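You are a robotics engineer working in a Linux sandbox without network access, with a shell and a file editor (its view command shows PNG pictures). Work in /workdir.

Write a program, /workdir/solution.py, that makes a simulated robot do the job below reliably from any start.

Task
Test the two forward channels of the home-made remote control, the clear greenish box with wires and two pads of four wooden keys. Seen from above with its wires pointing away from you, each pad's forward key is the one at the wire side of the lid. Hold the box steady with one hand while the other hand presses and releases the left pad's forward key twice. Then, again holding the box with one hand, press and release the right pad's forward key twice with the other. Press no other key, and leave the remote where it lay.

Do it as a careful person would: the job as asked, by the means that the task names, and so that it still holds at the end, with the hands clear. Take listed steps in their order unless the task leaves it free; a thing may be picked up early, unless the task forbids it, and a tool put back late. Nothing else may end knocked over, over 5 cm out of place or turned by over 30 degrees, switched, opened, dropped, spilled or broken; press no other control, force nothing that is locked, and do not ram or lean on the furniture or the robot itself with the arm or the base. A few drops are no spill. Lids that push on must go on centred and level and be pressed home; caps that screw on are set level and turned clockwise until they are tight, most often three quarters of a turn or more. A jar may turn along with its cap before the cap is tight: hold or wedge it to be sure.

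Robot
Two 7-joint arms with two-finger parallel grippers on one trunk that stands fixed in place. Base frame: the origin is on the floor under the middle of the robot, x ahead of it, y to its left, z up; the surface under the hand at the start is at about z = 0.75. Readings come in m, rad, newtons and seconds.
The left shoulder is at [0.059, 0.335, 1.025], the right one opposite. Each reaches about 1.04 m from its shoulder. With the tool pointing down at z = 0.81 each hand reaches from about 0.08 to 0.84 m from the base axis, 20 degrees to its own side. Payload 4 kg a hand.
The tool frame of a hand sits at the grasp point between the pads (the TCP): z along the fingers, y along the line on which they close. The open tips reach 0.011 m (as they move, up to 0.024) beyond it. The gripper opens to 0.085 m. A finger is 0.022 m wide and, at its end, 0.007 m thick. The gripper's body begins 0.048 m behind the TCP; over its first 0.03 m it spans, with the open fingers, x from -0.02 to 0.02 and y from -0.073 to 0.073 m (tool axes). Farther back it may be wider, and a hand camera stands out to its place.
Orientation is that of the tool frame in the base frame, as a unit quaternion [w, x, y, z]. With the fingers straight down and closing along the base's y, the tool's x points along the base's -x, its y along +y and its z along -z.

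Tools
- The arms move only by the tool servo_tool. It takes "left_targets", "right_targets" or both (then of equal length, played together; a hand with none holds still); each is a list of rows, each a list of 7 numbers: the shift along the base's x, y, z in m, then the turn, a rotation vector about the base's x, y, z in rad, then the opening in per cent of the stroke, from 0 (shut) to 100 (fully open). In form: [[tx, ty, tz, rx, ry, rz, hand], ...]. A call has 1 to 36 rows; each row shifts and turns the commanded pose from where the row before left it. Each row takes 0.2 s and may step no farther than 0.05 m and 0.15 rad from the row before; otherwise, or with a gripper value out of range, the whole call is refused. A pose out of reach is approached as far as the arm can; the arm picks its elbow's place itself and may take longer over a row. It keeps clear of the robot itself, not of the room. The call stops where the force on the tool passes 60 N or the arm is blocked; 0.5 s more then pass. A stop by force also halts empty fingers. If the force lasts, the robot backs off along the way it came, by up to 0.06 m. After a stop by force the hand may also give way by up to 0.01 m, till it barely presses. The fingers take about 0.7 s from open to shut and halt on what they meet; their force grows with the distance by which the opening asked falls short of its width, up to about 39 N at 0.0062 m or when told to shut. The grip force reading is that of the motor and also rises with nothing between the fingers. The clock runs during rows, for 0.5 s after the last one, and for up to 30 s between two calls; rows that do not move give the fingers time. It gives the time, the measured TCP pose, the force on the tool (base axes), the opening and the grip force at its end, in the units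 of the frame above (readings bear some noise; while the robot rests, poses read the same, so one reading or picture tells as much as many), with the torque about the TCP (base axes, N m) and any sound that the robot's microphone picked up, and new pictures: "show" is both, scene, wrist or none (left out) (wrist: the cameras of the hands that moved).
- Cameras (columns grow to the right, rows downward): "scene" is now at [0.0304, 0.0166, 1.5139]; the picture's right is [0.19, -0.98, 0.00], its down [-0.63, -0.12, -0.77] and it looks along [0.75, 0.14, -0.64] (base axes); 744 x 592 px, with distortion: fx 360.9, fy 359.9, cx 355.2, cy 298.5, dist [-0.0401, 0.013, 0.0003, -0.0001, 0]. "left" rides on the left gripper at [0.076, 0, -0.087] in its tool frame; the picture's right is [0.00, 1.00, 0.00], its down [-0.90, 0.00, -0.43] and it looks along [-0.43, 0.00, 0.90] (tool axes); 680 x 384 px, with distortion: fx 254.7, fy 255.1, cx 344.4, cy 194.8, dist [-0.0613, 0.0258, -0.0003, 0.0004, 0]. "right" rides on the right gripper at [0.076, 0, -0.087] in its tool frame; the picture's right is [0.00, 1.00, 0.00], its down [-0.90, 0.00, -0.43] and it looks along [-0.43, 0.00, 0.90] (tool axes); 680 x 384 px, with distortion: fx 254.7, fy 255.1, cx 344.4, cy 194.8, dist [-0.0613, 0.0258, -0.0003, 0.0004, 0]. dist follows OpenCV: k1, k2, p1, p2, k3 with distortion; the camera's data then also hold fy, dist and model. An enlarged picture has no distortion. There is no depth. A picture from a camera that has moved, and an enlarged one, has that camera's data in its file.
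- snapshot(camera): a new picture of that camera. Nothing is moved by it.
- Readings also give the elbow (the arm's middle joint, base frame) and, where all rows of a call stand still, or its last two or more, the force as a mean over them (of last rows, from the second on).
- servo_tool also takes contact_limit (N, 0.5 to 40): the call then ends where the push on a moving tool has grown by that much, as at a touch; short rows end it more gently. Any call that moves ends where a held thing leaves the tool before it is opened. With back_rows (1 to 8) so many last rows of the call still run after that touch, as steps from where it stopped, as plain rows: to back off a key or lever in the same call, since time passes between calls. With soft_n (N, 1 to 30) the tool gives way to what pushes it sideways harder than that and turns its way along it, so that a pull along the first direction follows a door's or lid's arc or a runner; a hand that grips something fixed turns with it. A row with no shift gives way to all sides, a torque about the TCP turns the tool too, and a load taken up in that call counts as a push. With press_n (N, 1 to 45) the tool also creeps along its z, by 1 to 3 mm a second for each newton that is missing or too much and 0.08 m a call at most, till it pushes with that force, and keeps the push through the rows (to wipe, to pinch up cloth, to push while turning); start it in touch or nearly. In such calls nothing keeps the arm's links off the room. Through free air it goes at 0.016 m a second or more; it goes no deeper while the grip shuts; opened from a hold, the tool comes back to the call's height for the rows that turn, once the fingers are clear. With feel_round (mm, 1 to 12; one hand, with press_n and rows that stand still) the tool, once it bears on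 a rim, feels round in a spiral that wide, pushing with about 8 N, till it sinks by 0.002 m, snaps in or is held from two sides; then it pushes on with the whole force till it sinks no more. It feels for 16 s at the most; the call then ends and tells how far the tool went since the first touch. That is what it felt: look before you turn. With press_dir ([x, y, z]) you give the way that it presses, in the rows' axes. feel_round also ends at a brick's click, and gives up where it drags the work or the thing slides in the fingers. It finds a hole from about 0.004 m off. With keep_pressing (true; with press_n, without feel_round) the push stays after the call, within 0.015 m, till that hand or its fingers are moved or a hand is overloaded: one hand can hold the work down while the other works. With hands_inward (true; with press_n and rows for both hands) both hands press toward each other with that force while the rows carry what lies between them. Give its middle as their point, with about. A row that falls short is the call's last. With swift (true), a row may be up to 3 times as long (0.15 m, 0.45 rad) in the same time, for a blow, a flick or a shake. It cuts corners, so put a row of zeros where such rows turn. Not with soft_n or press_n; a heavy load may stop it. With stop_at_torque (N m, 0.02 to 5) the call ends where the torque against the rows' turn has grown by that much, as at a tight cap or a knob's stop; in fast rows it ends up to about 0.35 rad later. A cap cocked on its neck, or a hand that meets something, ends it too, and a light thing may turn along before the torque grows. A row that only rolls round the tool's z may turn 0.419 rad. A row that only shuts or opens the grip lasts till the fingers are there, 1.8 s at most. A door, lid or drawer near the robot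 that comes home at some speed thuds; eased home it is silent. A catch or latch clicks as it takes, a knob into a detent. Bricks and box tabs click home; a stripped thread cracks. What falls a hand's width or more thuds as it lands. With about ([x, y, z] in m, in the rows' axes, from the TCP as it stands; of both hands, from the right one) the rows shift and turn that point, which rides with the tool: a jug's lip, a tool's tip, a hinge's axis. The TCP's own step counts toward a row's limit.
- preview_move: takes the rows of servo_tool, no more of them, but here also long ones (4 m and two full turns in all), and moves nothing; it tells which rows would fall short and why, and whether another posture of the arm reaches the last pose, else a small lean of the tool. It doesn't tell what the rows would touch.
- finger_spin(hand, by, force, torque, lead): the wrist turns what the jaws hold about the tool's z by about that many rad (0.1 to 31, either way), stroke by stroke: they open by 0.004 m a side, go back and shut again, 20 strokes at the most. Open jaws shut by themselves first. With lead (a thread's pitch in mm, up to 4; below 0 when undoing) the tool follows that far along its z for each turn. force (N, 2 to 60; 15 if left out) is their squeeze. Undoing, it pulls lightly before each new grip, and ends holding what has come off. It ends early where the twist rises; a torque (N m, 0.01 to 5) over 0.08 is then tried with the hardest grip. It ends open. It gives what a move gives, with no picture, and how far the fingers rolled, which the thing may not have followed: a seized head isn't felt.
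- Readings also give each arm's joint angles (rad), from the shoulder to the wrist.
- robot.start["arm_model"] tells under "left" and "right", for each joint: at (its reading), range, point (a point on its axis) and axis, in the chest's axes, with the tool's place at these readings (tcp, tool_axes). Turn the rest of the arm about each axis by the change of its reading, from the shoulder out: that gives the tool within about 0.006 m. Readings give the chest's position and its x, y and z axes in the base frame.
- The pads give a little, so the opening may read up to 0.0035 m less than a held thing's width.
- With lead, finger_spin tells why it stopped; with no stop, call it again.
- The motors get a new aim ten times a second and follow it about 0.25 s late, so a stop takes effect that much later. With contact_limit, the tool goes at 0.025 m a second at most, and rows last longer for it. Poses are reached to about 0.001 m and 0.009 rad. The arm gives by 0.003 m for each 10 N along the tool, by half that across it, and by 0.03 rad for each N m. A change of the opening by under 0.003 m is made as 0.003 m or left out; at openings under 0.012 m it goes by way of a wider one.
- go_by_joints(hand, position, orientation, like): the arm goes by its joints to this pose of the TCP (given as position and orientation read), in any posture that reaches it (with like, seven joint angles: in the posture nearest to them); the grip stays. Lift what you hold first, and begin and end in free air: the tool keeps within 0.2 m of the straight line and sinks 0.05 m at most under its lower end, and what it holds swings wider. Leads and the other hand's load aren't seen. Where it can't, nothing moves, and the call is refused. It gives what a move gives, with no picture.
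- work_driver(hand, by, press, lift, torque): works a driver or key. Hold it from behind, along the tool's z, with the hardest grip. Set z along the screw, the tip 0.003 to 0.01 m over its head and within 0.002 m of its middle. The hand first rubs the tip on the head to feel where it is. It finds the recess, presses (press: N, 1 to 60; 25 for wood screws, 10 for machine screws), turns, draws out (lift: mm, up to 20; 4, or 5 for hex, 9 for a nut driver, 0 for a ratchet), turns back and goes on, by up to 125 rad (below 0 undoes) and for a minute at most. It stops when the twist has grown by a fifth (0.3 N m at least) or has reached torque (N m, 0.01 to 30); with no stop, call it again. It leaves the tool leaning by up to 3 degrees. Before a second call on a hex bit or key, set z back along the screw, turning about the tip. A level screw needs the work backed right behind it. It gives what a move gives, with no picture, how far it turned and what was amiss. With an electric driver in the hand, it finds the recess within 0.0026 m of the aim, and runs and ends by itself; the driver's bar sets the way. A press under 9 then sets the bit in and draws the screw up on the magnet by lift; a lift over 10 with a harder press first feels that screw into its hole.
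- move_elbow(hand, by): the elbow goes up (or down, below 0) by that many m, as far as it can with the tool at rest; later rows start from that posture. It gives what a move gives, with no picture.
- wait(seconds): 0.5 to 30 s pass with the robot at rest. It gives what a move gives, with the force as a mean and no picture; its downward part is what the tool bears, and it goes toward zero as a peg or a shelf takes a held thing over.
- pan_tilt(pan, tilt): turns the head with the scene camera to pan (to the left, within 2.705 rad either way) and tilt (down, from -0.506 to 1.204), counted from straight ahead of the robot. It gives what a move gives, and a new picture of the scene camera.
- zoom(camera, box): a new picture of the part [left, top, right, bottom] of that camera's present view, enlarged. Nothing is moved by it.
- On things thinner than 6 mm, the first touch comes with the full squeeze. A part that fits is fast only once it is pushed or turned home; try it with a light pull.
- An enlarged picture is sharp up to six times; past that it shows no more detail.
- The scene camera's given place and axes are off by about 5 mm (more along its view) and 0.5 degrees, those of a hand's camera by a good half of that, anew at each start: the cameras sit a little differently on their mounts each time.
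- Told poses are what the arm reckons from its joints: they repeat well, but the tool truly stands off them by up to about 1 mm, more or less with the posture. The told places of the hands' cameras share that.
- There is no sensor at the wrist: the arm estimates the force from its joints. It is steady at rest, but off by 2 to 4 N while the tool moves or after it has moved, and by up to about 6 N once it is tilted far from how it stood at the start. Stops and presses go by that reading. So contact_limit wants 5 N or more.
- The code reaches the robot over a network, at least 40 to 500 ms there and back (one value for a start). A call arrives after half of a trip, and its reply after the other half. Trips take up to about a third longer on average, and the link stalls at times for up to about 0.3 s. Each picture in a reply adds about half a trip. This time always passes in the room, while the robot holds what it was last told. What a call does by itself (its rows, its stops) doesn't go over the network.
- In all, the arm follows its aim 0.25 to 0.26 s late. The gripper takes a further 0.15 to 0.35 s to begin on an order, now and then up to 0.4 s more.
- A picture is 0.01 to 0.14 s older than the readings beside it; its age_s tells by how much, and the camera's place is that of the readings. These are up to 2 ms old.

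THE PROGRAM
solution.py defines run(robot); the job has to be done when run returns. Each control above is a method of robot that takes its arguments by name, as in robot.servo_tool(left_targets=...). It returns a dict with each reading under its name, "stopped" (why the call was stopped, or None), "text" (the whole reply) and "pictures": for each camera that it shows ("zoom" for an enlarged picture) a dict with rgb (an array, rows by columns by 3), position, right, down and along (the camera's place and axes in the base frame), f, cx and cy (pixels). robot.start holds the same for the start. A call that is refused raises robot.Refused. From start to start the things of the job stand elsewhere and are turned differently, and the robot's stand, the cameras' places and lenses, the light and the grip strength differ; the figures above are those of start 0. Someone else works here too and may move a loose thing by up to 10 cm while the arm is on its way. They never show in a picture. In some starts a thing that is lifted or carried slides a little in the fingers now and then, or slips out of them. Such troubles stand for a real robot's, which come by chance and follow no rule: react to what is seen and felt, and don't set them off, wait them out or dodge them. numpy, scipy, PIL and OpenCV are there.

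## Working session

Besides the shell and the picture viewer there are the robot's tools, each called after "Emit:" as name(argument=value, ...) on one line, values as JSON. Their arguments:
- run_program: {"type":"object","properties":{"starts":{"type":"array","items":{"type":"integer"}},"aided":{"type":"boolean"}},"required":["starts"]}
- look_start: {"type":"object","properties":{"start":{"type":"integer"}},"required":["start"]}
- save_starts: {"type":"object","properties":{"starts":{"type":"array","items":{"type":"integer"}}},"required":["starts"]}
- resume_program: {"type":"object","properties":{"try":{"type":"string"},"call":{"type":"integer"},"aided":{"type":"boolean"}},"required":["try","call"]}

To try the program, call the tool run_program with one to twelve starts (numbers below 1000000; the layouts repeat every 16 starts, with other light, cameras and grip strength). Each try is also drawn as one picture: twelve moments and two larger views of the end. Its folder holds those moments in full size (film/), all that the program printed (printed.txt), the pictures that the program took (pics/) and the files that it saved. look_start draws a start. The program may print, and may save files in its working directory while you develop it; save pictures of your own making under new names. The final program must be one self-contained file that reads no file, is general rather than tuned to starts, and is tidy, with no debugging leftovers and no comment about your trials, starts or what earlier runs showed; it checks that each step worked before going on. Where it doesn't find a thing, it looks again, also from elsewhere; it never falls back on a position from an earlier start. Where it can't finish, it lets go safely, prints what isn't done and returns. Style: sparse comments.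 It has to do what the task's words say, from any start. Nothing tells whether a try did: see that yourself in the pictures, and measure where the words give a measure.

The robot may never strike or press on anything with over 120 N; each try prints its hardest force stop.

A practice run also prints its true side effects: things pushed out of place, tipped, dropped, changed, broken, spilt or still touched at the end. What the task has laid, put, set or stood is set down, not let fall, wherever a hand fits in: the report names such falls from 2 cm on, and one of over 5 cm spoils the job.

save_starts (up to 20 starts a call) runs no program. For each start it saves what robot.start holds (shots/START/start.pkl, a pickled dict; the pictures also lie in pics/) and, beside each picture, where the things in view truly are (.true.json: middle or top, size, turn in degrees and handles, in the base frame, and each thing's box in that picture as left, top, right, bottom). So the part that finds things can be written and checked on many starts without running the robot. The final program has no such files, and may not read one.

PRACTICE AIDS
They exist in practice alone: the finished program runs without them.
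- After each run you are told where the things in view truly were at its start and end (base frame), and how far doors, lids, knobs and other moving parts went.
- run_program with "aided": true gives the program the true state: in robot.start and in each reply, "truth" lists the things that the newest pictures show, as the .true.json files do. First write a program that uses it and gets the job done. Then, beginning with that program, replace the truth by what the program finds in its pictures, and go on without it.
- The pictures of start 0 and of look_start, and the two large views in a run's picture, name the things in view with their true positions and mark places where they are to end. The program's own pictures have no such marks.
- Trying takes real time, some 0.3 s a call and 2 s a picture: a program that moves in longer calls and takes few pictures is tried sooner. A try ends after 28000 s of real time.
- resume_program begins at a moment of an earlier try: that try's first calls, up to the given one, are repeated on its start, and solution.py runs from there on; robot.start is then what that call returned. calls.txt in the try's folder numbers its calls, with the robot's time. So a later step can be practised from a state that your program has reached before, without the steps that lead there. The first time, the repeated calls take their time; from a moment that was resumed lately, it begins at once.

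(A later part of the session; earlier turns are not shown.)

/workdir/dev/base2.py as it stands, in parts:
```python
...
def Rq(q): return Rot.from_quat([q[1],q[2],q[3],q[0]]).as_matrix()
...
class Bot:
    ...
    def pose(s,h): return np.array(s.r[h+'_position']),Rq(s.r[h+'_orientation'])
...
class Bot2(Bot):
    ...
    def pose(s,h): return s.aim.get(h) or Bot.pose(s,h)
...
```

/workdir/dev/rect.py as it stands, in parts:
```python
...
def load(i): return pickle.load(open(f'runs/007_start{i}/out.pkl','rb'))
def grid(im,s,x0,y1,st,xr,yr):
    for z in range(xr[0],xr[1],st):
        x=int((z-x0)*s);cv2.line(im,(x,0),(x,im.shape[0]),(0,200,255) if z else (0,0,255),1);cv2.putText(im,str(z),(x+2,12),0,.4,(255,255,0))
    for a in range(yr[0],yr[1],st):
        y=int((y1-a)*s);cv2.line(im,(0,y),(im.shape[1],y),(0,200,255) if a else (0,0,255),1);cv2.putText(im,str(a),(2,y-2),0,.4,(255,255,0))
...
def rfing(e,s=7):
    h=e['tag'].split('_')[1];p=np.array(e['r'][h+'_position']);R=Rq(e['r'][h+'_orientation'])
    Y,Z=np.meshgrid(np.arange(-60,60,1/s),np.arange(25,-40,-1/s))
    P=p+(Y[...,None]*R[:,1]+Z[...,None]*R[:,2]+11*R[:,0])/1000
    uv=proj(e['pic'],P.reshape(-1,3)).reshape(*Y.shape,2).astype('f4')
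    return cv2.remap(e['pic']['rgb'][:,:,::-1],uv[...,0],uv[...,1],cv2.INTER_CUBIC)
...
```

View /tmp/a.png

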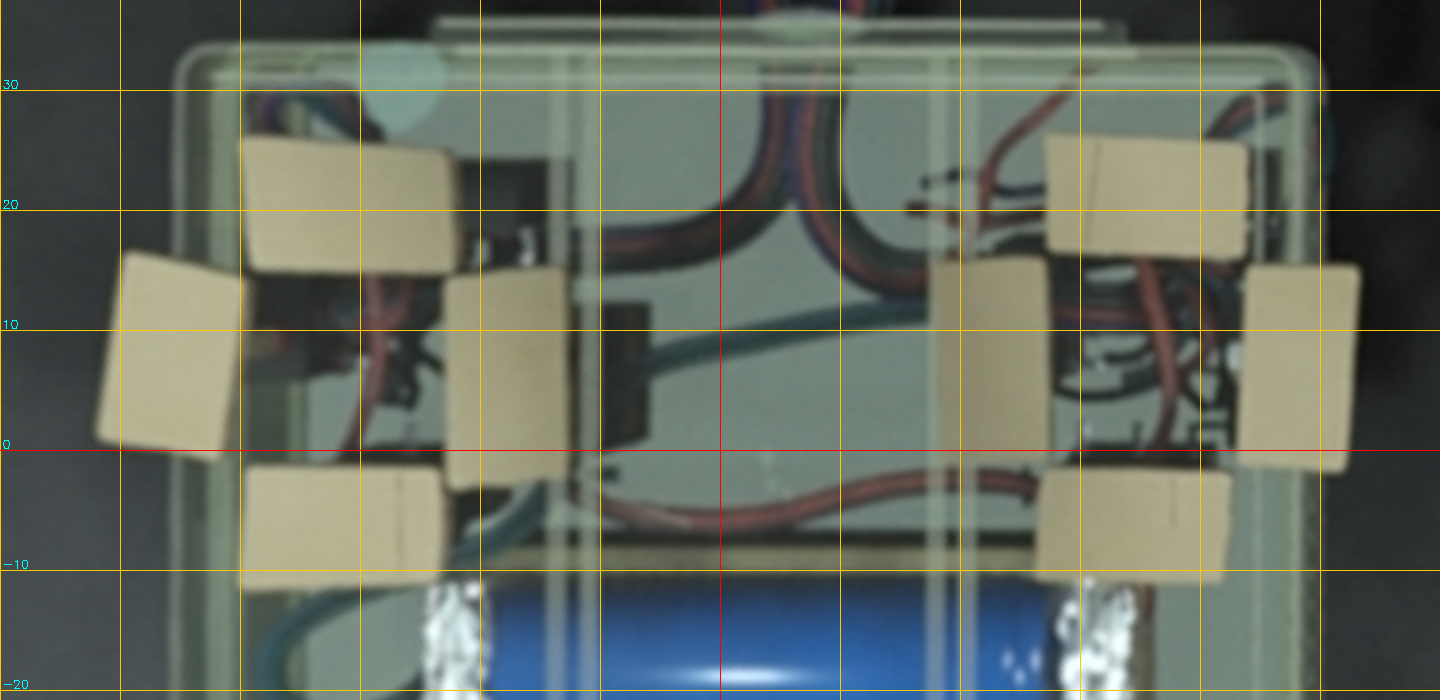

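View /tmp/b.png

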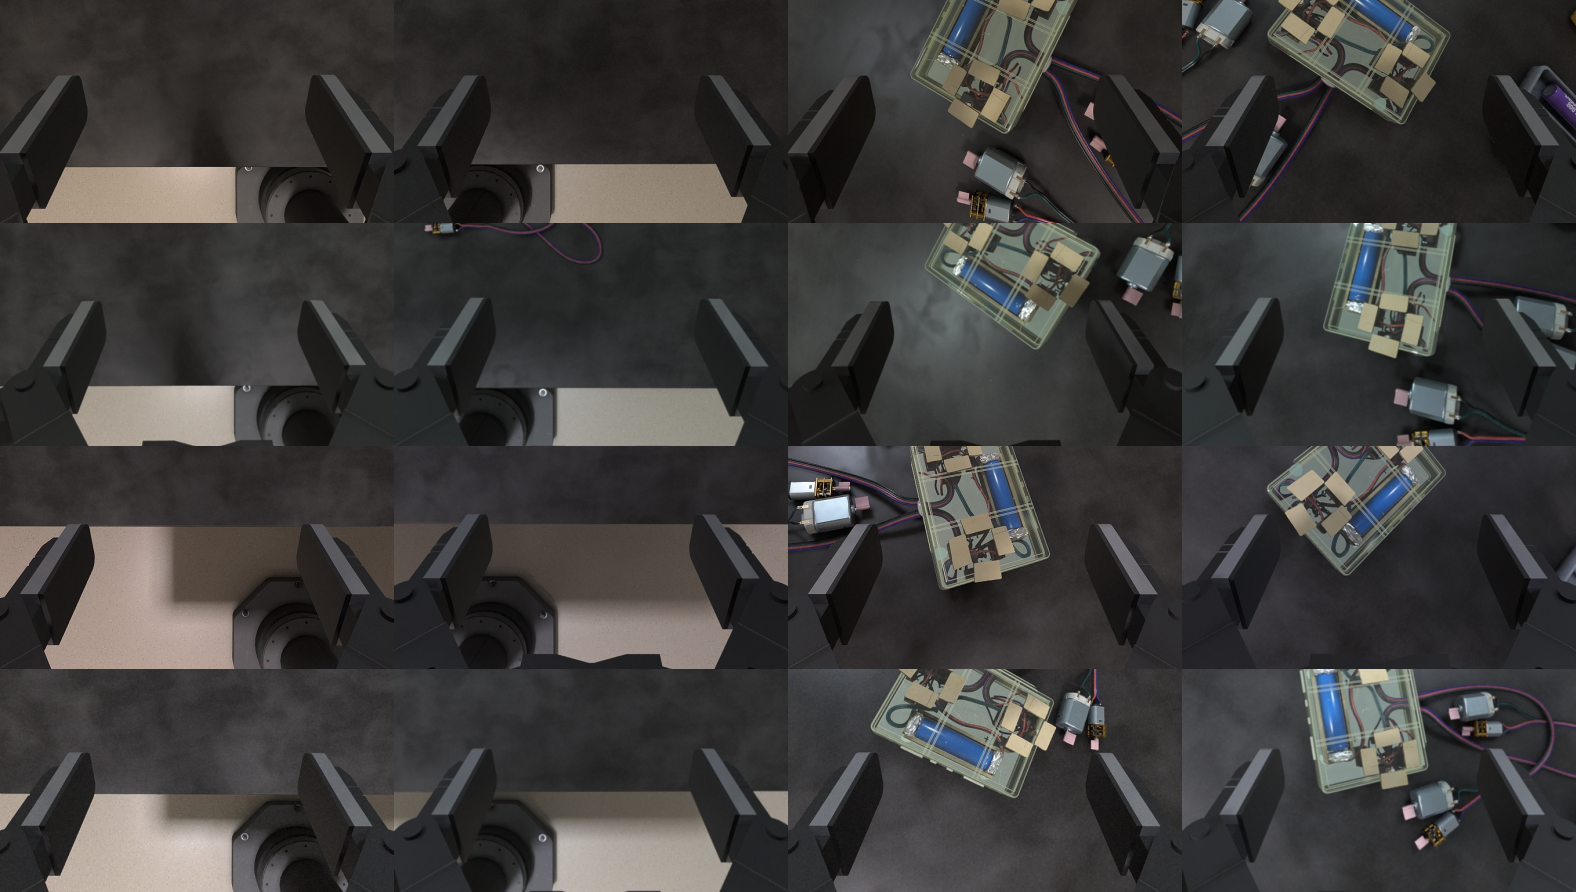

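```bash
cd /workdir; cat > /tmp/f.py <<'E'
import sys;sys.path.insert(0,'dev')
from rect import *
ims=[]
for i in (18,19):
    e=[e for e in load(i) if e['tag']=='fingers_left'][1]
    im=rfing(e,12);im=(255*(im/255.)**0.6).astype('u1');grid(im,12,-60,25,5,(-60,60),(-40,25));ims+= [im[80:720,:330],im[80:720,-330:]]
cv2.imwrite('/tmp/a.png',np.hstack(ims))
for i in range(16,24):
    o=load(i);print([(e['tag'],round(e['pic']['f']),e['pic']['rgb'].shape[:2]) for e in o[:4]]+[o[5]['pic']['f']])
    for h in('left','right'):
        e=[e for e in o if e['tag']=='raw_'+h][0];R=Rq(e['r'][h+'_orientation']);print(np.round(R.T@(e['pic']['position']-e['r'][h+'_position']),4),np.round(R.T@e['pic']['along'],3),end=' ')
    print()
print(o[1]['pic'].keys())
E
python3 /tmp/f.py
```

```text
[('scene', 312, (592, 744)), ('wide', 957, (590, 744)), ('near', 2031, (590, 744)), ('fingers_left', 507, (385, 680)), 254.7]
[ 0.077 -0.    -0.086] [-0.429 -0.001  0.903] [ 0.0783 -0.0006 -0.0861] [-0.429  0.     0.903] 
[('scene', 330, (592, 744)), ('wide', 1015, (590, 744)), ('near', 2148, (590, 744)), ('fingers_left', 507, (385, 680)), 254.7]
[ 0.0759 -0.0006 -0.0874] [-0.432  0.     0.902] [ 0.0759 -0.0005 -0.0883] [-0.431 -0.001  0.902] 
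[('scene', 400, (592, 744)), ('wide', 1231, (590, 744)), ('near', 2606, (590, 744)), ('fingers_left', 507, (385, 680)), 254.7]
[ 0.077  -0.0004 -0.0861] [-0.432 -0.002  0.902] [ 0.0779 -0.0008 -0.0863] [-0.43  -0.001  0.903] 
[('scene', 345, (592, 744)), ('wide', 1061, (590, 744)), ('near', 2248, (590, 744)), ('fingers_left', 507, (385, 680)), 254.7]
[ 0.0766  0.0007 -0.0862] [-0.43  -0.001  0.903] [ 0.0775  0.0004 -0.0863] [-0.429  0.     0.903] 
[('scene', 324, (592, 744)), ('wide', 994, (590, 744)), ('near', 2109, (590, 744)), ('fingers_left', 507, (385, 680)), 254.7]
[ 0.0762  0.0007 -0.0867] [-0.43   0.001  0.903] [ 0.0767  0.0013 -0.0874] [-0.43  -0.     0.903] 
[('scene', 391, (592, 744)), ('wide', 1205, (590, 744)), ('near', 2549, (590, 744)), ('fingers_left', 507, (385, 680)), 254.7]
[ 0.0761 -0.0008 -0.0869] [-0.429  0.001  0.903] [ 0.0763 -0.0013 -0.0875] [-0.43   0.002  0.903] 
[('scene', 302, (592, 744)), ('wide', 928, (590, 744)), ('near', 1968, (590, 744)), ('fingers_left', 507, (385, 680)), 254.7]
[ 0.0758 -0.001  -0.087 ] [-0.43  -0.     0.903] [ 0.0764 -0.0016 -0.0884] [-0.431 -0.001  0.902] 
[('scene', 354, (592, 744)), ('wide', 1089, (590, 744)), ('near', 2305, (590, 744)), ('fingers_left', 507, (385, 680)), 254.7]
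[ 0.0762  0.0007 -0.0867] [-0.431  0.     0.903] [ 0.0766  0.0015 -0.0876] [-0.431 -0.001  0.903] 
dict_keys(['position', 'right', 'down', 'along', 'f', 'cx', 'cy', 'age_s', 'rgb'])
```

View /tmp/a.png

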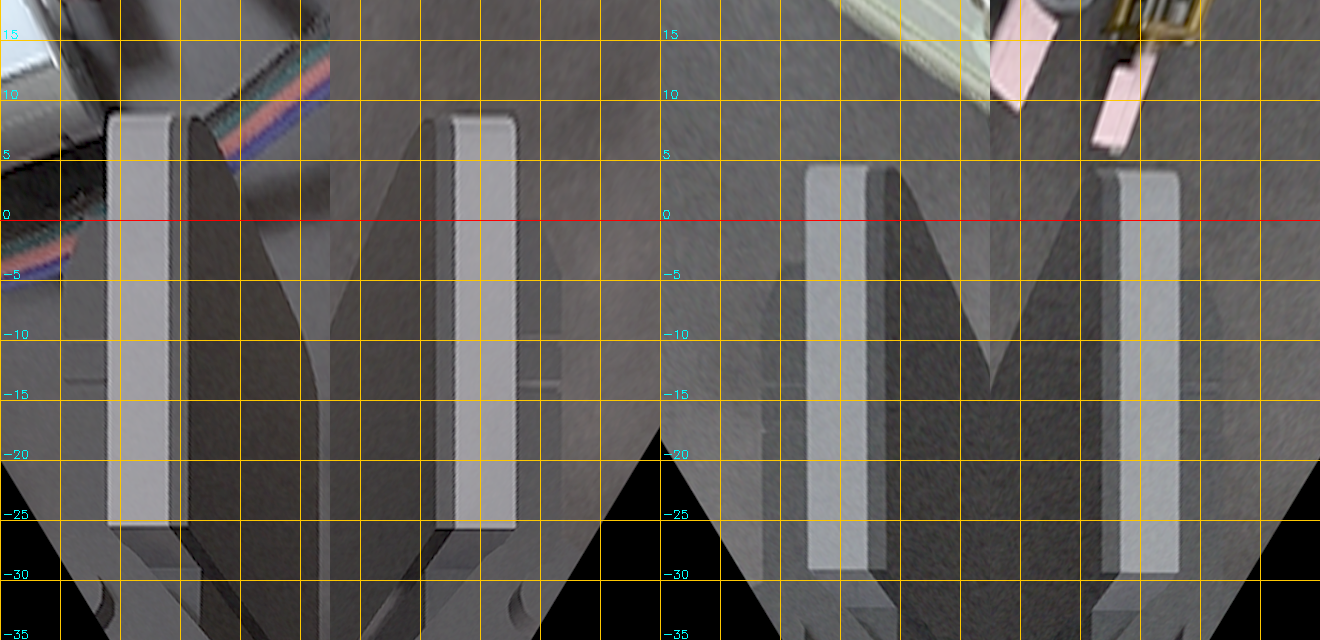

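```bash
cd /workdir; cat > dev/p0_head.py <<'E'
"""Hold the remote control with one hand and press each pad's forward key twice with the other."""
from collections import namedtuple

import cv2
import numpy as np
from scipy import ndimage
from scipy.optimize import least_squares
from scipy.spatial.transform import Rotation

MM = 0.001
UP = np.array([0.0, 0.0, 1.0])
TABLE_Z = 0.75
SIDE = {"left": 1, "right": -1}
OTHER = {"left": "right", "right": "left"}

# The remote's own frame: x along the box, y toward the wires, z up from the table.
KEY_TOP = 26 * MM
LID_TOP = 20 * MM
BOX_HALF = np.array([49.5, 36.0]) * MM
GRIP_WIDTH = 72 * MM
CELL = np.array([0.0, -22.0, 14.0]) * MM
KEY_CORNERS = {
    "left forward": [(-41.0, 25.0), (-23.3, 23.9), (-22.9, 13.8), (-40.2, 14.0)],
    "left outer": [(-50.8, 15.6), (-40.4, 13.4), (-42.8, -1.8), (-53.0, 0.0)],
    "left inner": [(-24.1, 13.5), (-14.2, 14.4), (-13.5, -3.2), (-23.7, -4.3)],
    "left reverse": [(-40.5, -2.3), (-24.2, -2.3), (-23.9, -11.8), (-41.0, -12.6)],
    "right forward": [(26.1, 25.3), (42.9, 24.6), (42.8, 14.8), (26.3, 15.5)],
    "right inner": [(16.4, 14.8), (26.3, 15.1), (26.7, -1.8), (16.6, -2.0)],
    "right outer": [(42.8, 14.5), (52.3, 14.3), (51.3, -2.8), (42.0, -2.2)],
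    "right reverse": [(25.6, -2.3), (41.7, -2.8), (40.8, -12.0), (25.2, -11.8)],
}
KEYS = {name: np.c_[np.array(c) * MM, [KEY_TOP] * 4] for name, c in KEY_CORNERS.items()}

# The light strips on the open finger pads, in the tool frame; they show how a hand camera really sits.
PAD_STRIPS = np.array([[(11, y, -26.5), (11, y, 7.3), (11, y + 5.1, 7.3), (11, y + 5.1, -26.5)]
                       for y in (-49.1, 44.0)]) * MM


class GiveUp(Exception):
    pass


class Pose(namedtuple("Pose", "p R")):
    def out(self, points):
        return np.asarray(points) @ self.R.T + self.p

    def into(self, points):
        return (np.asarray(points) - self.p) @ self.R

    def shifted(self, by):
        return Pose(self.p + by, self.R)

    def carry(self, pose):
        return Pose(self.out(pose.p), self.R @ pose.R)

    def relative(self, pose):
        return Pose(self.into(pose.p), self.R.T @ pose.R)


def turn_z(angle):
    c, s = np.cos(angle), np.sin(angle)
    return np.array([[c, -s, 0], [s, c, 0], [0, 0, 1]])


def level_pose(x, y, z, yaw):
    return Pose(np.array([x, y, z], float), turn_z(yaw))


def yaw_of(pose):
    return np.arctan2(pose.R[1, 0], pose.R[0, 0])


def apart(a, b):
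    """How far the remote's corners lie from each other in two poses."""
    corners = [[sx * BOX_HALF[0], sy * BOX_HALF[1], 0] for sx in (-1, 1) for sy in (-1, 1)]
    return np.linalg.norm(a.out(corners) - b.out(corners), axis=1).max()


E
cat > dev/p1_see.py <<'E'
# ---------------------------------------------------------------- seeing

def project(pic, points):
    d = np.asarray(points) - pic["position"]
    depth = np.maximum(d @ pic["along"], 1e-3)
    x, y = d @ pic["right"] / depth, d @ pic["down"] / depth
    if pic.get("dist") is not None:
        k1, k2, p1, p2, k3 = pic["dist"]
        r = np.minimum(x * x + y * y, 4.0)
        s = 1 + r * (k1 + r * (k2 + r * k3))
        x, y = x * s + 2 * p1 * x * y + p2 * (r + 2 * x * x), y * s + 2 * p2 * x * y + p1 * (r + 2 * y * y)
    return np.stack([pic["cx"] + pic["f"] * x, pic["cy"] + pic.get("fy", pic["f"]) * y], axis=-1)


def sample(image, uv):
    return ndimage.map_coordinates(image, [uv[..., 1], uv[..., 0]], order=1, mode="nearest")


def woodness(pic):
    return pic["rgb"].astype(np.float32) @ np.float32([1.2, 0.6, -1.3])


def brightness(pic):
    return pic["rgb"].astype(np.float32).mean(axis=2)


class Outline:
    """The edges of bright, flat quadrilaterals, cut into short pieces."""

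    def __init__(self, quads, thickness=0.0):
        quads = np.asarray(quads)
        a, b = quads.reshape(-1, 3), np.roll(quads, -1, axis=1).reshape(-1, 3)
        along = (b - a) / np.linalg.norm(b - a, axis=1, keepdims=True)
        out = a - np.repeat(quads.mean(axis=1), 4, axis=0)
        out -= along * np.sum(out * along, axis=1, keepdims=True)
        steps = np.linspace(0.14, 0.86, 12)[None, :, None]
        self.points = (a[:, None] + steps * (b - a)[:, None]).reshape(-1, 6, 3)
        self.middles = self.points.mean(axis=1)
        self.outward = np.repeat(out / np.linalg.norm(out, axis=1, keepdims=True), 2, axis=0)
        self.thickness = thickness

    def measure(self, pic, image, pose, reach, scale):
        uv = project(pic, pose.out(self.points))
        middle = uv.mean(axis=1)
        normal = (uv[:, -1] - uv[:, 0]) @ np.array([[0, 1], [-1, 0]])
        normal /= np.linalg.norm(normal, axis=1, keepdims=True) + 1e-9
        beyond = project(pic, pose.out(self.middles + MM * self.outward)) - middle
        normal *= np.sign(np.sum(normal * beyond, axis=1, keepdims=True))
        below = project(pic, pose.out(self.middles - self.thickness * UP)) - middle
        flank = np.maximum(np.sum(normal * below, axis=1), 0)

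        span = max(reach * scale, 2.0)
        t = np.arange(-span - 3, span + 3, 0.25)
        profile = sample(image, uv[:, :, None] + t[:, None] * normal[:, None, None]).mean(axis=1)
        drop = -4 * ndimage.gaussian_filter1d(profile, 3.5, axis=1, order=1)
        peak = (drop >= np.roll(drop, 1, axis=1)) & (drop > np.roll(drop, -1, axis=1)) & (abs(t) <= span)
        score = np.where(peak, drop, 0) * np.exp(-0.5 * (t / span) ** 2)
        best = score.argmax(axis=1)
        strength = score.max(axis=1)
        h, w = image.shape
        seen = (strength > 0.25 * np.percentile(strength, 75)) & np.all((middle > 4) & (middle < (w - 5, h - 5)), 1)
        return middle + t[best, None] * normal, normal, flank, seen

    def fit(self, pic, image, make_pose, guess, spread, reaches):
        """Fits the pose's parameters to the picture; gives them and which edge pieces agree."""
        guess = values = np.array(guess, float)
        scale = pic["f"] / np.linalg.norm(make_pose(guess).out(self.middles.mean(axis=0)) - pic["position"])
        for reach in reaches:
            found, normal, flank, seen = self.measure(pic, image, make_pose(values), reach, scale)
            noise = np.hypot(max(0.12 * reach * scale, 0.4), 0.5 * flank)

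            def misses(v):
                off = np.sum((project(pic, make_pose(v).out(self.middles)) - found) * normal, axis=1)
                return np.r_[off / noise * seen, (v - guess) / spread]

            result = least_squares(misses, values, loss="cauchy", x_scale=spread, max_nfev=25)
            values = result.x
        off = abs(result.fun[:len(seen)]) * noise
        return values, seen & (off < np.maximum(0.3 * MM * scale, 0.7) + flank)


KEY_OUTLINE = Outline(list(KEYS.values()), thickness=2 * MM)
PAD_OUTLINE = Outline(PAD_STRIPS)


def camera_error(pic, tool):
    """The shift, in tool axes, that puts the finger pads where the hand camera shows them; or None."""
    image = brightness(pic)
    steps = np.arange(-8, 8.1, 0.8) * MM
    shifts = np.stack(np.meshgrid(steps, steps, steps), axis=-1).reshape(-1, 1, 3)
    inner, outer = (np.log(5 + sample(cv2.GaussianBlur(image, (0, 0), 1.2), project(
        pic, tool.out(PAD_OUTLINE.middles + d * PAD_OUTLINE.outward + shifts)))) for d in (-0.9 * MM, 0.9 * MM))
    guess = shifts[np.clip(inner - outer, -0.1, 0.35).sum(axis=1).argmax(), 0]
    shift, agree = PAD_OUTLINE.fit(pic, image, lambda v: tool.shifted(tool.R @ v), guess,
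                                   np.full(3, 5 * MM), (1.5 * MM, 0.8 * MM, 0.8 * MM))
    return shift if agree.mean() >= 0.7 else None


def key_patterns(pixel):
    half = int(66 * MM / pixel)
    for yaw in np.radians(np.arange(0, 360, 5)):
        keys = np.zeros((2 * half + 1,) * 2, np.uint8)
        for quad in KEYS.values():
            corners = (quad @ turn_z(yaw).T)[:, :2] / pixel + half
            cv2.fillConvexPoly(keys, np.int32(corners * 16), 255, cv2.LINE_AA, 4)
        zone = np.float32(ndimage.distance_transform_edt(keys < 128) * pixel < 4.5 * MM)
        pattern = (np.float32(keys) - keys[zone > 0].mean()) * zone
        yield yaw, pattern / np.linalg.norm(pattern), zone


MAP_PIXEL = 1.5 * MM
KEY_PATTERNS = list(key_patterns(MAP_PIXEL))


def key_matches(pic, image, centre, radius, table_z):
    """Places where a view from above resembles the two pads of keys, best first."""
    steps = np.arange(-radius - 0.06, radius + 0.06, MAP_PIXEL)
    x, y = np.meshgrid(centre[0] + steps, centre[1] + steps)
    uv = project(pic, np.dstack([x, y, np.full_like(x, table_z + KEY_TOP)])).astype(np.float32)
    scale = pic["f"] / np.linalg.norm(np.r_[centre[:2], table_z] - pic["position"])
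    top = cv2.remap(cv2.GaussianBlur(image, (0, 0), 0.4 * scale * MAP_PIXEL), uv[..., 0], uv[..., 1],
                    cv2.INTER_LINEAR, borderValue=float(np.median(image)))
    top -= top.mean()
    floor = (0.08 * np.ptp(np.percentile(image, [1, 99.5]))) ** 2
    best, best_yaw = np.zeros_like(top), np.zeros_like(top)
    for yaw, pattern, zone in KEY_PATTERNS:
        n = zone.sum()
        variation = cv2.filter2D(top * top, -1, zone) - cv2.filter2D(top, -1, zone) ** 2 / n
        match = cv2.filter2D(top, -1, pattern) / np.sqrt(np.maximum(variation, 0) + n * floor + 1e-6)
        best_yaw[match > best] = yaw
        best = np.maximum(best, match)
    peaks = np.argwhere((best == ndimage.maximum_filter(best, 15)) & (best > 0.25))
    peaks = sorted(map(tuple, peaks), key=lambda i: -best[i])[:4]
    return [level_pose(x[i], y[i], table_z, best_yaw[i]) for i in peaks]


def cell_side(pic, box):
    """How much bluer the box is where its cell should lie than on the wires' side."""
    line = CELL + np.outer(np.linspace(-16, 16, 17) * MM, [1, 0, 0])
    blue = pic["rgb"].astype(np.float32)
    blue = (blue[..., 2] - blue[..., 0]) / (blue[..., 2] + blue[..., 0] + 10)
    here, across = (np.median(sample(blue, project(pic, box.out(line * [1, s, 1])))) for s in (1, -1))
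    return here - across


def refine_remote(pic, image, box, height_spread):
    reaches = np.array([4, 2.5, 1.5, 0.9, 0.9]) * MM
    values, agree = KEY_OUTLINE.fit(pic, image, lambda v: level_pose(*v), [*box.p, yaw_of(box)],
                                    np.array([0.02, 0.02, height_spread, 0.3]), reaches)
    each_pad = agree.reshape(2, -1).mean(axis=1)
    return level_pose(*values), (agree.mean() if each_pad.min() > 0.25 else 0.0)


def find_remote(pic, near, radius, height_spread, needed=0.6):
    """The remote's pose within radius of the point near (on the table), or None."""
    image = woodness(pic)
    best, best_score = None, needed
    for match in key_matches(pic, image, near, radius, near[2]):
        # The pads look much alike after a half turn; the keys' shapes and the blue cell tell the ways apart.
        turned = match.carry(level_pose(2.5 * MM, 12.5 * MM, 0, np.pi))
        for guess in (match, turned):
            box, score = refine_remote(pic, image, guess, height_spread)
            if score > best_score and cell_side(pic, box) > 0.03:
                best, best_score = box, score
        if best_score > 0.8:
            break
    return best


E
cat > dev/t_see.py <<'E'
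import pickle,time,sys,glob
exec(open('dev/p0_head.py').read()+open('dev/p1_see.py').read())
def load(i): return pickle.load(open(f'runs/007_start{i}/out.pkl','rb'))
def tool(e,h):
    q=e['r'][h+'_orientation'];return Pose(np.array(e['r'][h+'_position']),Rotation.from_quat(q[1:]+q[:1]).as_matrix())
np.set_printoptions(suppress=True,precision=2,linewidth=200)
if __name__=='__main__':
  for i in range(16,24):
    o=load(i);cal={}
    for e in o:
        if e['tag'].startswith('fingers'):
            h=e['tag'][8:];t=time.time();s=camera_error(e['pic'],tool(e,h));cal[h]=s
            print(h[0],None if s is None else s*1000,end=' ')
    print()
    for e in o:
        if 'truth' not in e or e['tag'].startswith('raw'): continue
        T=e['truth']['remote control'];tb=level_pose(*T['centre'][:2],.75,np.radians(T['yaw']))
        pic=dict(e['pic']);t=time.time()
        if e['tag'][:3]=='box':
            h=e['tag'][4:];pic['position']=pic['position']-tool(e,h).R@cal[h]
            b=find_remote(pic,tb.p+[.03,-.04,0],0.12,0.01)
        else: b=find_remote(pic,np.array([.8,0,.75]),0.35,0.001)
        if b is None: print('  ',e['tag'],None,end=' ');continue
        r=tb.relative(b);sc=refine_remote(pic,woodness(pic),b,0.01)[1]
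        print('  ',e['tag'][:5],np.round(r.p*1000,1),round(np.degrees(yaw_of(r)),1),round(sc,2),round(cell_side(pic,b),2),end=' ')
    print(round(time.time()-t,2))
E
python3 dev/t_see.py
```

```text
l [ 7.02  0.32 -6.49] r [ 3.44 -0.13 -0.7 ] l [ 7.36 -0.62 -6.41] r [ 3.49  1.91 -0.67] 
   scene [9.6 6.9 0. ] 0.6 0.95 0.27    wide [ 9.3 10.8  3.1] 0.3 1.0 0.48    near [ 9.5 12.5  4.6] 0.3 0.95 0.5    box_l [-0.1  0.8  1.2] 0.5 0.94 0.42    box_l [0.3 0.4 1.1] 0.5 0.91 0.37    box_r [ 2.5 -0.7  1.1] 0.2 0.94 0.43    box_r [ 1.3 -0.3  0.6] 0.3 0.97 0.48 0.71
l [-4.34  1.37  5.64] r [-1.31  1.27  1.21] l None r [-0.96  1.55  0.53] 
   scene [-5.1 -9.8  0.1] 1.0 0.95 0.33    wide [ 7.6 -8.3 11.4] 0.5 0.97 0.47    near [ 5.2 -8.   8.9] 0.6 0.98 0.48 Traceback (most recent call last):
  File "/workdir/dev/t_see.py", line 20, in <module>
    h=e['tag'][4:];pic['position']=pic['position']-tool(e,h).R@cal[h]
                                                   ~~~~~~~~~~~^~~~~~~
ValueError: matmul: Input operand 1 does not have enough dimensions (has 0, gufunc core with signature (n?,k),(k,m?)->(n?,m?) requires 1)
```

```bash
cd /workdir; ls; ls dev; cat dev/p0_head.py; cat dev/p1_see.py
```

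```text
dev
pics
runs
shots
solution.py
start0
base.py
base2.py
mont.py
p0_head.py
p1_see.py
rect.py
t_see.py
"""Hold the remote control with one hand and press each pad's forward key twice with the other."""
from collections import namedtuple

import cv2
import numpy as np
from scipy import ndimage
from scipy.optimize import least_squares
from scipy.spatial.transform import Rotation

MM = 0.001
UP = np.array([0.0, 0.0, 1.0])
TABLE_Z = 0.75
SIDE = {"left": 1, "right": -1}
OTHER = {"left": "right", "right": "left"}

# The remote's own frame: x along the box, y toward the wires, z up from the table.
KEY_TOP = 26 * MM
LID_TOP = 20 * MM
BOX_HALF = np.array([49.5, 36.0]) * MM
GRIP_WIDTH = 72 * MM
CELL = np.array([0.0, -22.0, 14.0]) * MM
KEY_CORNERS = {
    "left forward": [(-41.0, 25.0), (-23.3, 23.9), (-22.9, 13.8), (-40.2, 14.0)],
    "left outer": [(-50.8, 15.6), (-40.4, 13.4), (-42.8, -1.8), (-53.0, 0.0)],
    "left inner": [(-24.1, 13.5), (-14.2, 14.4), (-13.5, -3.2), (-23.7, -4.3)],
    "left reverse": [(-40.5, -2.3), (-24.2, -2.3), (-23.9, -11.8), (-41.0, -12.6)],
    "right forward": [(26.1, 25.3), (42.9, 24.6), (42.8, 14.8), (26.3, 15.5)],
    "right inner": [(16.4, 14.8), (26.3, 15.1), (26.7, -1.8), (16.6, -2.0)],
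    "right outer": [(42.8, 14.5), (52.3, 14.3), (51.3, -2.8), (42.0, -2.2)],
    "right reverse": [(25.6, -2.3), (41.7, -2.8), (40.8, -12.0), (25.2, -11.8)],
}
KEYS = {name: np.c_[np.array(c) * MM, [KEY_TOP] * 4] for name, c in KEY_CORNERS.items()}

# The light strips on the open finger pads, in the tool frame; they show how a hand camera really sits.
PAD_STRIPS = np.array([[(11, y, -26.5), (11, y, 7.3), (11, y + 5.1, 7.3), (11, y + 5.1, -26.5)]
                       for y in (-49.1, 44.0)]) * MM


class GiveUp(Exception):
    pass


class Pose(namedtuple("Pose", "p R")):
    def out(self, points):
        return np.asarray(points) @ self.R.T + self.p

    def into(self, points):
        return (np.asarray(points) - self.p) @ self.R

    def shifted(self, by):
        return Pose(self.p + by, self.R)

    def carry(self, pose):
        return Pose(self.out(pose.p), self.R @ pose.R)

    def relative(self, pose):
        return Pose(self.into(pose.p), self.R.T @ pose.R)


def turn_z(angle):
    c, s = np.cos(angle), np.sin(angle)
    return np.array([[c, -s, 0], [s, c, 0], [0, 0, 1]])


def level_pose(x, y, z, yaw):
    return Pose(np.array([x, y, z], float), turn_z(yaw))


def yaw_of(pose):
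    return np.arctan2(pose.R[1, 0], pose.R[0, 0])


def apart(a, b):
    """How far the remote's corners lie from each other in two poses."""
    corners = [[sx * BOX_HALF[0], sy * BOX_HALF[1], 0] for sx in (-1, 1) for sy in (-1, 1)]
    return np.linalg.norm(a.out(corners) - b.out(corners), axis=1).max()


# ---------------------------------------------------------------- seeing

def project(pic, points):
    d = np.asarray(points) - pic["position"]
    depth = np.maximum(d @ pic["along"], 1e-3)
    x, y = d @ pic["right"] / depth, d @ pic["down"] / depth
    if pic.get("dist") is not None:
        k1, k2, p1, p2, k3 = pic["dist"]
        r = np.minimum(x * x + y * y, 4.0)
        s = 1 + r * (k1 + r * (k2 + r * k3))
        x, y = x * s + 2 * p1 * x * y + p2 * (r + 2 * x * x), y * s + 2 * p2 * x * y + p1 * (r + 2 * y * y)
    return np.stack([pic["cx"] + pic["f"] * x, pic["cy"] + pic.get("fy", pic["f"]) * y], axis=-1)


def sample(image, uv):
    return ndimage.map_coordinates(image, [uv[..., 1], uv[..., 0]], order=1, mode="nearest")


def woodness(pic):
    return pic["rgb"].astype(np.float32) @ np.float32([1.2, 0.6, -1.3])


def brightness(pic):
    return pic["rgb"].astype(np.float32).mean(axis=2)


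class Outline:
    """The edges of bright, flat quadrilaterals, cut into short pieces."""

    def __init__(self, quads, thickness=0.0):
        quads = np.asarray(quads)
        a, b = quads.reshape(-1, 3), np.roll(quads, -1, axis=1).reshape(-1, 3)
        along = (b - a) / np.linalg.norm(b - a, axis=1, keepdims=True)
        out = a - np.repeat(quads.mean(axis=1), 4, axis=0)
        out -= along * np.sum(out * along, axis=1, keepdims=True)
        steps = np.linspace(0.14, 0.86, 12)[None, :, None]
        self.points = (a[:, None] + steps * (b - a)[:, None]).reshape(-1, 6, 3)
        self.middles = self.points.mean(axis=1)
        self.outward = np.repeat(out / np.linalg.norm(out, axis=1, keepdims=True), 2, axis=0)
        self.thickness = thickness

    def measure(self, pic, image, pose, reach, scale):
        uv = project(pic, pose.out(self.points))
        middle = uv.mean(axis=1)
        normal = (uv[:, -1] - uv[:, 0]) @ np.array([[0, 1], [-1, 0]])
        normal /= np.linalg.norm(normal, axis=1, keepdims=True) + 1e-9
        beyond = project(pic, pose.out(self.middles + MM * self.outward)) - middle
        normal *= np.sign(np.sum(normal * beyond, axis=1, keepdims=True))
        below = project(pic, pose.out(self.middles - self.thickness * UP)) - middle
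        flank = np.maximum(np.sum(normal * below, axis=1), 0)

        span = max(reach * scale, 2.0)
        t = np.arange(-span - 3, span + 3, 0.25)
        profile = sample(image, uv[:, :, None] + t[:, None] * normal[:, None, None]).mean(axis=1)
        drop = -4 * ndimage.gaussian_filter1d(profile, 3.5, axis=1, order=1)
        peak = (drop >= np.roll(drop, 1, axis=1)) & (drop > np.roll(drop, -1, axis=1)) & (abs(t) <= span)
        score = np.where(peak, drop, 0) * np.exp(-0.5 * (t / span) ** 2)
        best = score.argmax(axis=1)
        strength = score.max(axis=1)
        h, w = image.shape
        seen = (strength > 0.25 * np.percentile(strength, 75)) & np.all((middle > 4) & (middle < (w - 5, h - 5)), 1)
        return middle + t[best, None] * normal, normal, flank, seen

    def fit(self, pic, image, make_pose, guess, spread, reaches):
        """Fits the pose's parameters to the picture; gives them and which edge pieces agree."""
        guess = values = np.array(guess, float)
        scale = pic["f"] / np.linalg.norm(make_pose(guess).out(self.middles.mean(axis=0)) - pic["position"])
        for reach in reaches:
            found, normal, flank, seen = self.measure(pic, image, make_pose(values), reach, scale)
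            noise = np.hypot(max(0.12 * reach * scale, 0.4), 0.5 * flank)

            def misses(v):
                off = np.sum((project(pic, make_pose(v).out(self.middles)) - found) * normal, axis=1)
                return np.r_[off / noise * seen, (v - guess) / spread]

            result = least_squares(misses, values, loss="cauchy", x_scale=spread, max_nfev=25)
            values = result.x
        off = abs(result.fun[:len(seen)]) * noise
        return values, seen & (off < np.maximum(0.3 * MM * scale, 0.7) + flank)


KEY_OUTLINE = Outline(list(KEYS.values()), thickness=2 * MM)
PAD_OUTLINE = Outline(PAD_STRIPS)


def camera_error(pic, tool):
    """The shift, in tool axes, that puts the finger pads where the hand camera shows them; or None."""
    image = brightness(pic)
    steps = np.arange(-8, 8.1, 0.8) * MM
    shifts = np.stack(np.meshgrid(steps, steps, steps), axis=-1).reshape(-1, 1, 3)
    inner, outer = (np.log(5 + sample(cv2.GaussianBlur(image, (0, 0), 1.2), project(
        pic, tool.out(PAD_OUTLINE.middles + d * PAD_OUTLINE.outward + shifts)))) for d in (-0.9 * MM, 0.9 * MM))
    guess = shifts[np.clip(inner - outer, -0.1, 0.35).sum(axis=1).argmax(), 0]
    shift, agree = PAD_OUTLINE.fit(pic, image, lambda v: tool.shifted(tool.R @ v), guess,
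                                   np.full(3, 5 * MM), (1.5 * MM, 0.8 * MM, 0.8 * MM))
    return shift if agree.mean() >= 0.7 else None


def key_patterns(pixel):
    half = int(66 * MM / pixel)
    for yaw in np.radians(np.arange(0, 360, 5)):
        keys = np.zeros((2 * half + 1,) * 2, np.uint8)
        for quad in KEYS.values():
            corners = (quad @ turn_z(yaw).T)[:, :2] / pixel + half
            cv2.fillConvexPoly(keys, np.int32(corners * 16), 255, cv2.LINE_AA, 4)
        zone = np.float32(ndimage.distance_transform_edt(keys < 128) * pixel < 4.5 * MM)
        pattern = (np.float32(keys) - keys[zone > 0].mean()) * zone
        yield yaw, pattern / np.linalg.norm(pattern), zone


MAP_PIXEL = 1.5 * MM
KEY_PATTERNS = list(key_patterns(MAP_PIXEL))


def key_matches(pic, image, centre, radius, table_z):
    """Places where a view from above resembles the two pads of keys, best first."""
    steps = np.arange(-radius - 0.06, radius + 0.06, MAP_PIXEL)
    x, y = np.meshgrid(centre[0] + steps, centre[1] + steps)
    uv = project(pic, np.dstack([x, y, np.full_like(x, table_z + KEY_TOP)])).astype(np.float32)
    scale = pic["f"] / np.linalg.norm(np.r_[centre[:2], table_z] - pic["position"])
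    top = cv2.remap(cv2.GaussianBlur(image, (0, 0), 0.4 * scale * MAP_PIXEL), uv[..., 0], uv[..., 1],
                    cv2.INTER_LINEAR, borderValue=float(np.median(image)))
    top -= top.mean()
    floor = (0.08 * np.ptp(np.percentile(image, [1, 99.5]))) ** 2
    best, best_yaw = np.zeros_like(top), np.zeros_like(top)
    for yaw, pattern, zone in KEY_PATTERNS:
        n = zone.sum()
        variation = cv2.filter2D(top * top, -1, zone) - cv2.filter2D(top, -1, zone) ** 2 / n
        match = cv2.filter2D(top, -1, pattern) / np.sqrt(np.maximum(variation, 0) + n * floor + 1e-6)
        best_yaw[match > best] = yaw
        best = np.maximum(best, match)
    peaks = np.argwhere((best == ndimage.maximum_filter(best, 15)) & (best > 0.25))
    peaks = sorted(map(tuple, peaks), key=lambda i: -best[i])[:4]
    return [level_pose(x[i], y[i], table_z, best_yaw[i]) for i in peaks]


def cell_side(pic, box):
    """How much bluer the box is where its cell should lie than on the wires' side."""
    line = CELL + np.outer(np.linspace(-16, 16, 17) * MM, [1, 0, 0])
    blue = pic["rgb"].astype(np.float32)
    blue = (blue[..., 2] - blue[..., 0]) / (blue[..., 2] + blue[..., 0] + 10)
    here, across = (np.median(sample(blue, project(pic, box.out(line * [1, s, 1])))) for s in (1, -1))
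    return here - across


def refine_remote(pic, image, box, height_spread):
    reaches = np.array([4, 2.5, 1.5, 0.9, 0.9]) * MM
    values, agree = KEY_OUTLINE.fit(pic, image, lambda v: level_pose(*v), [*box.p, yaw_of(box)],
                                    np.array([0.02, 0.02, height_spread, 0.3]), reaches)
    each_pad = agree.reshape(2, -1).mean(axis=1)
    return level_pose(*values), (agree.mean() if each_pad.min() > 0.25 else 0.0)


def find_remote(pic, near, radius, height_spread, needed=0.6):
    """The remote's pose within radius of the point near (on the table), or None."""
    image = woodness(pic)
    best, best_score = None, needed
    for match in key_matches(pic, image, near, radius, near[2]):
        # The pads look much alike after a half turn; the keys' shapes and the blue cell tell the ways apart.
        turned = match.carry(level_pose(2.5 * MM, 12.5 * MM, 0, np.pi))
        for guess in (match, turned):
            box, score = refine_remote(pic, image, guess, height_spread)
            if score > best_score and cell_side(pic, box) > 0.03:
                best, best_score = box, score
        if best_score > 0.8:
            break
    return best
```

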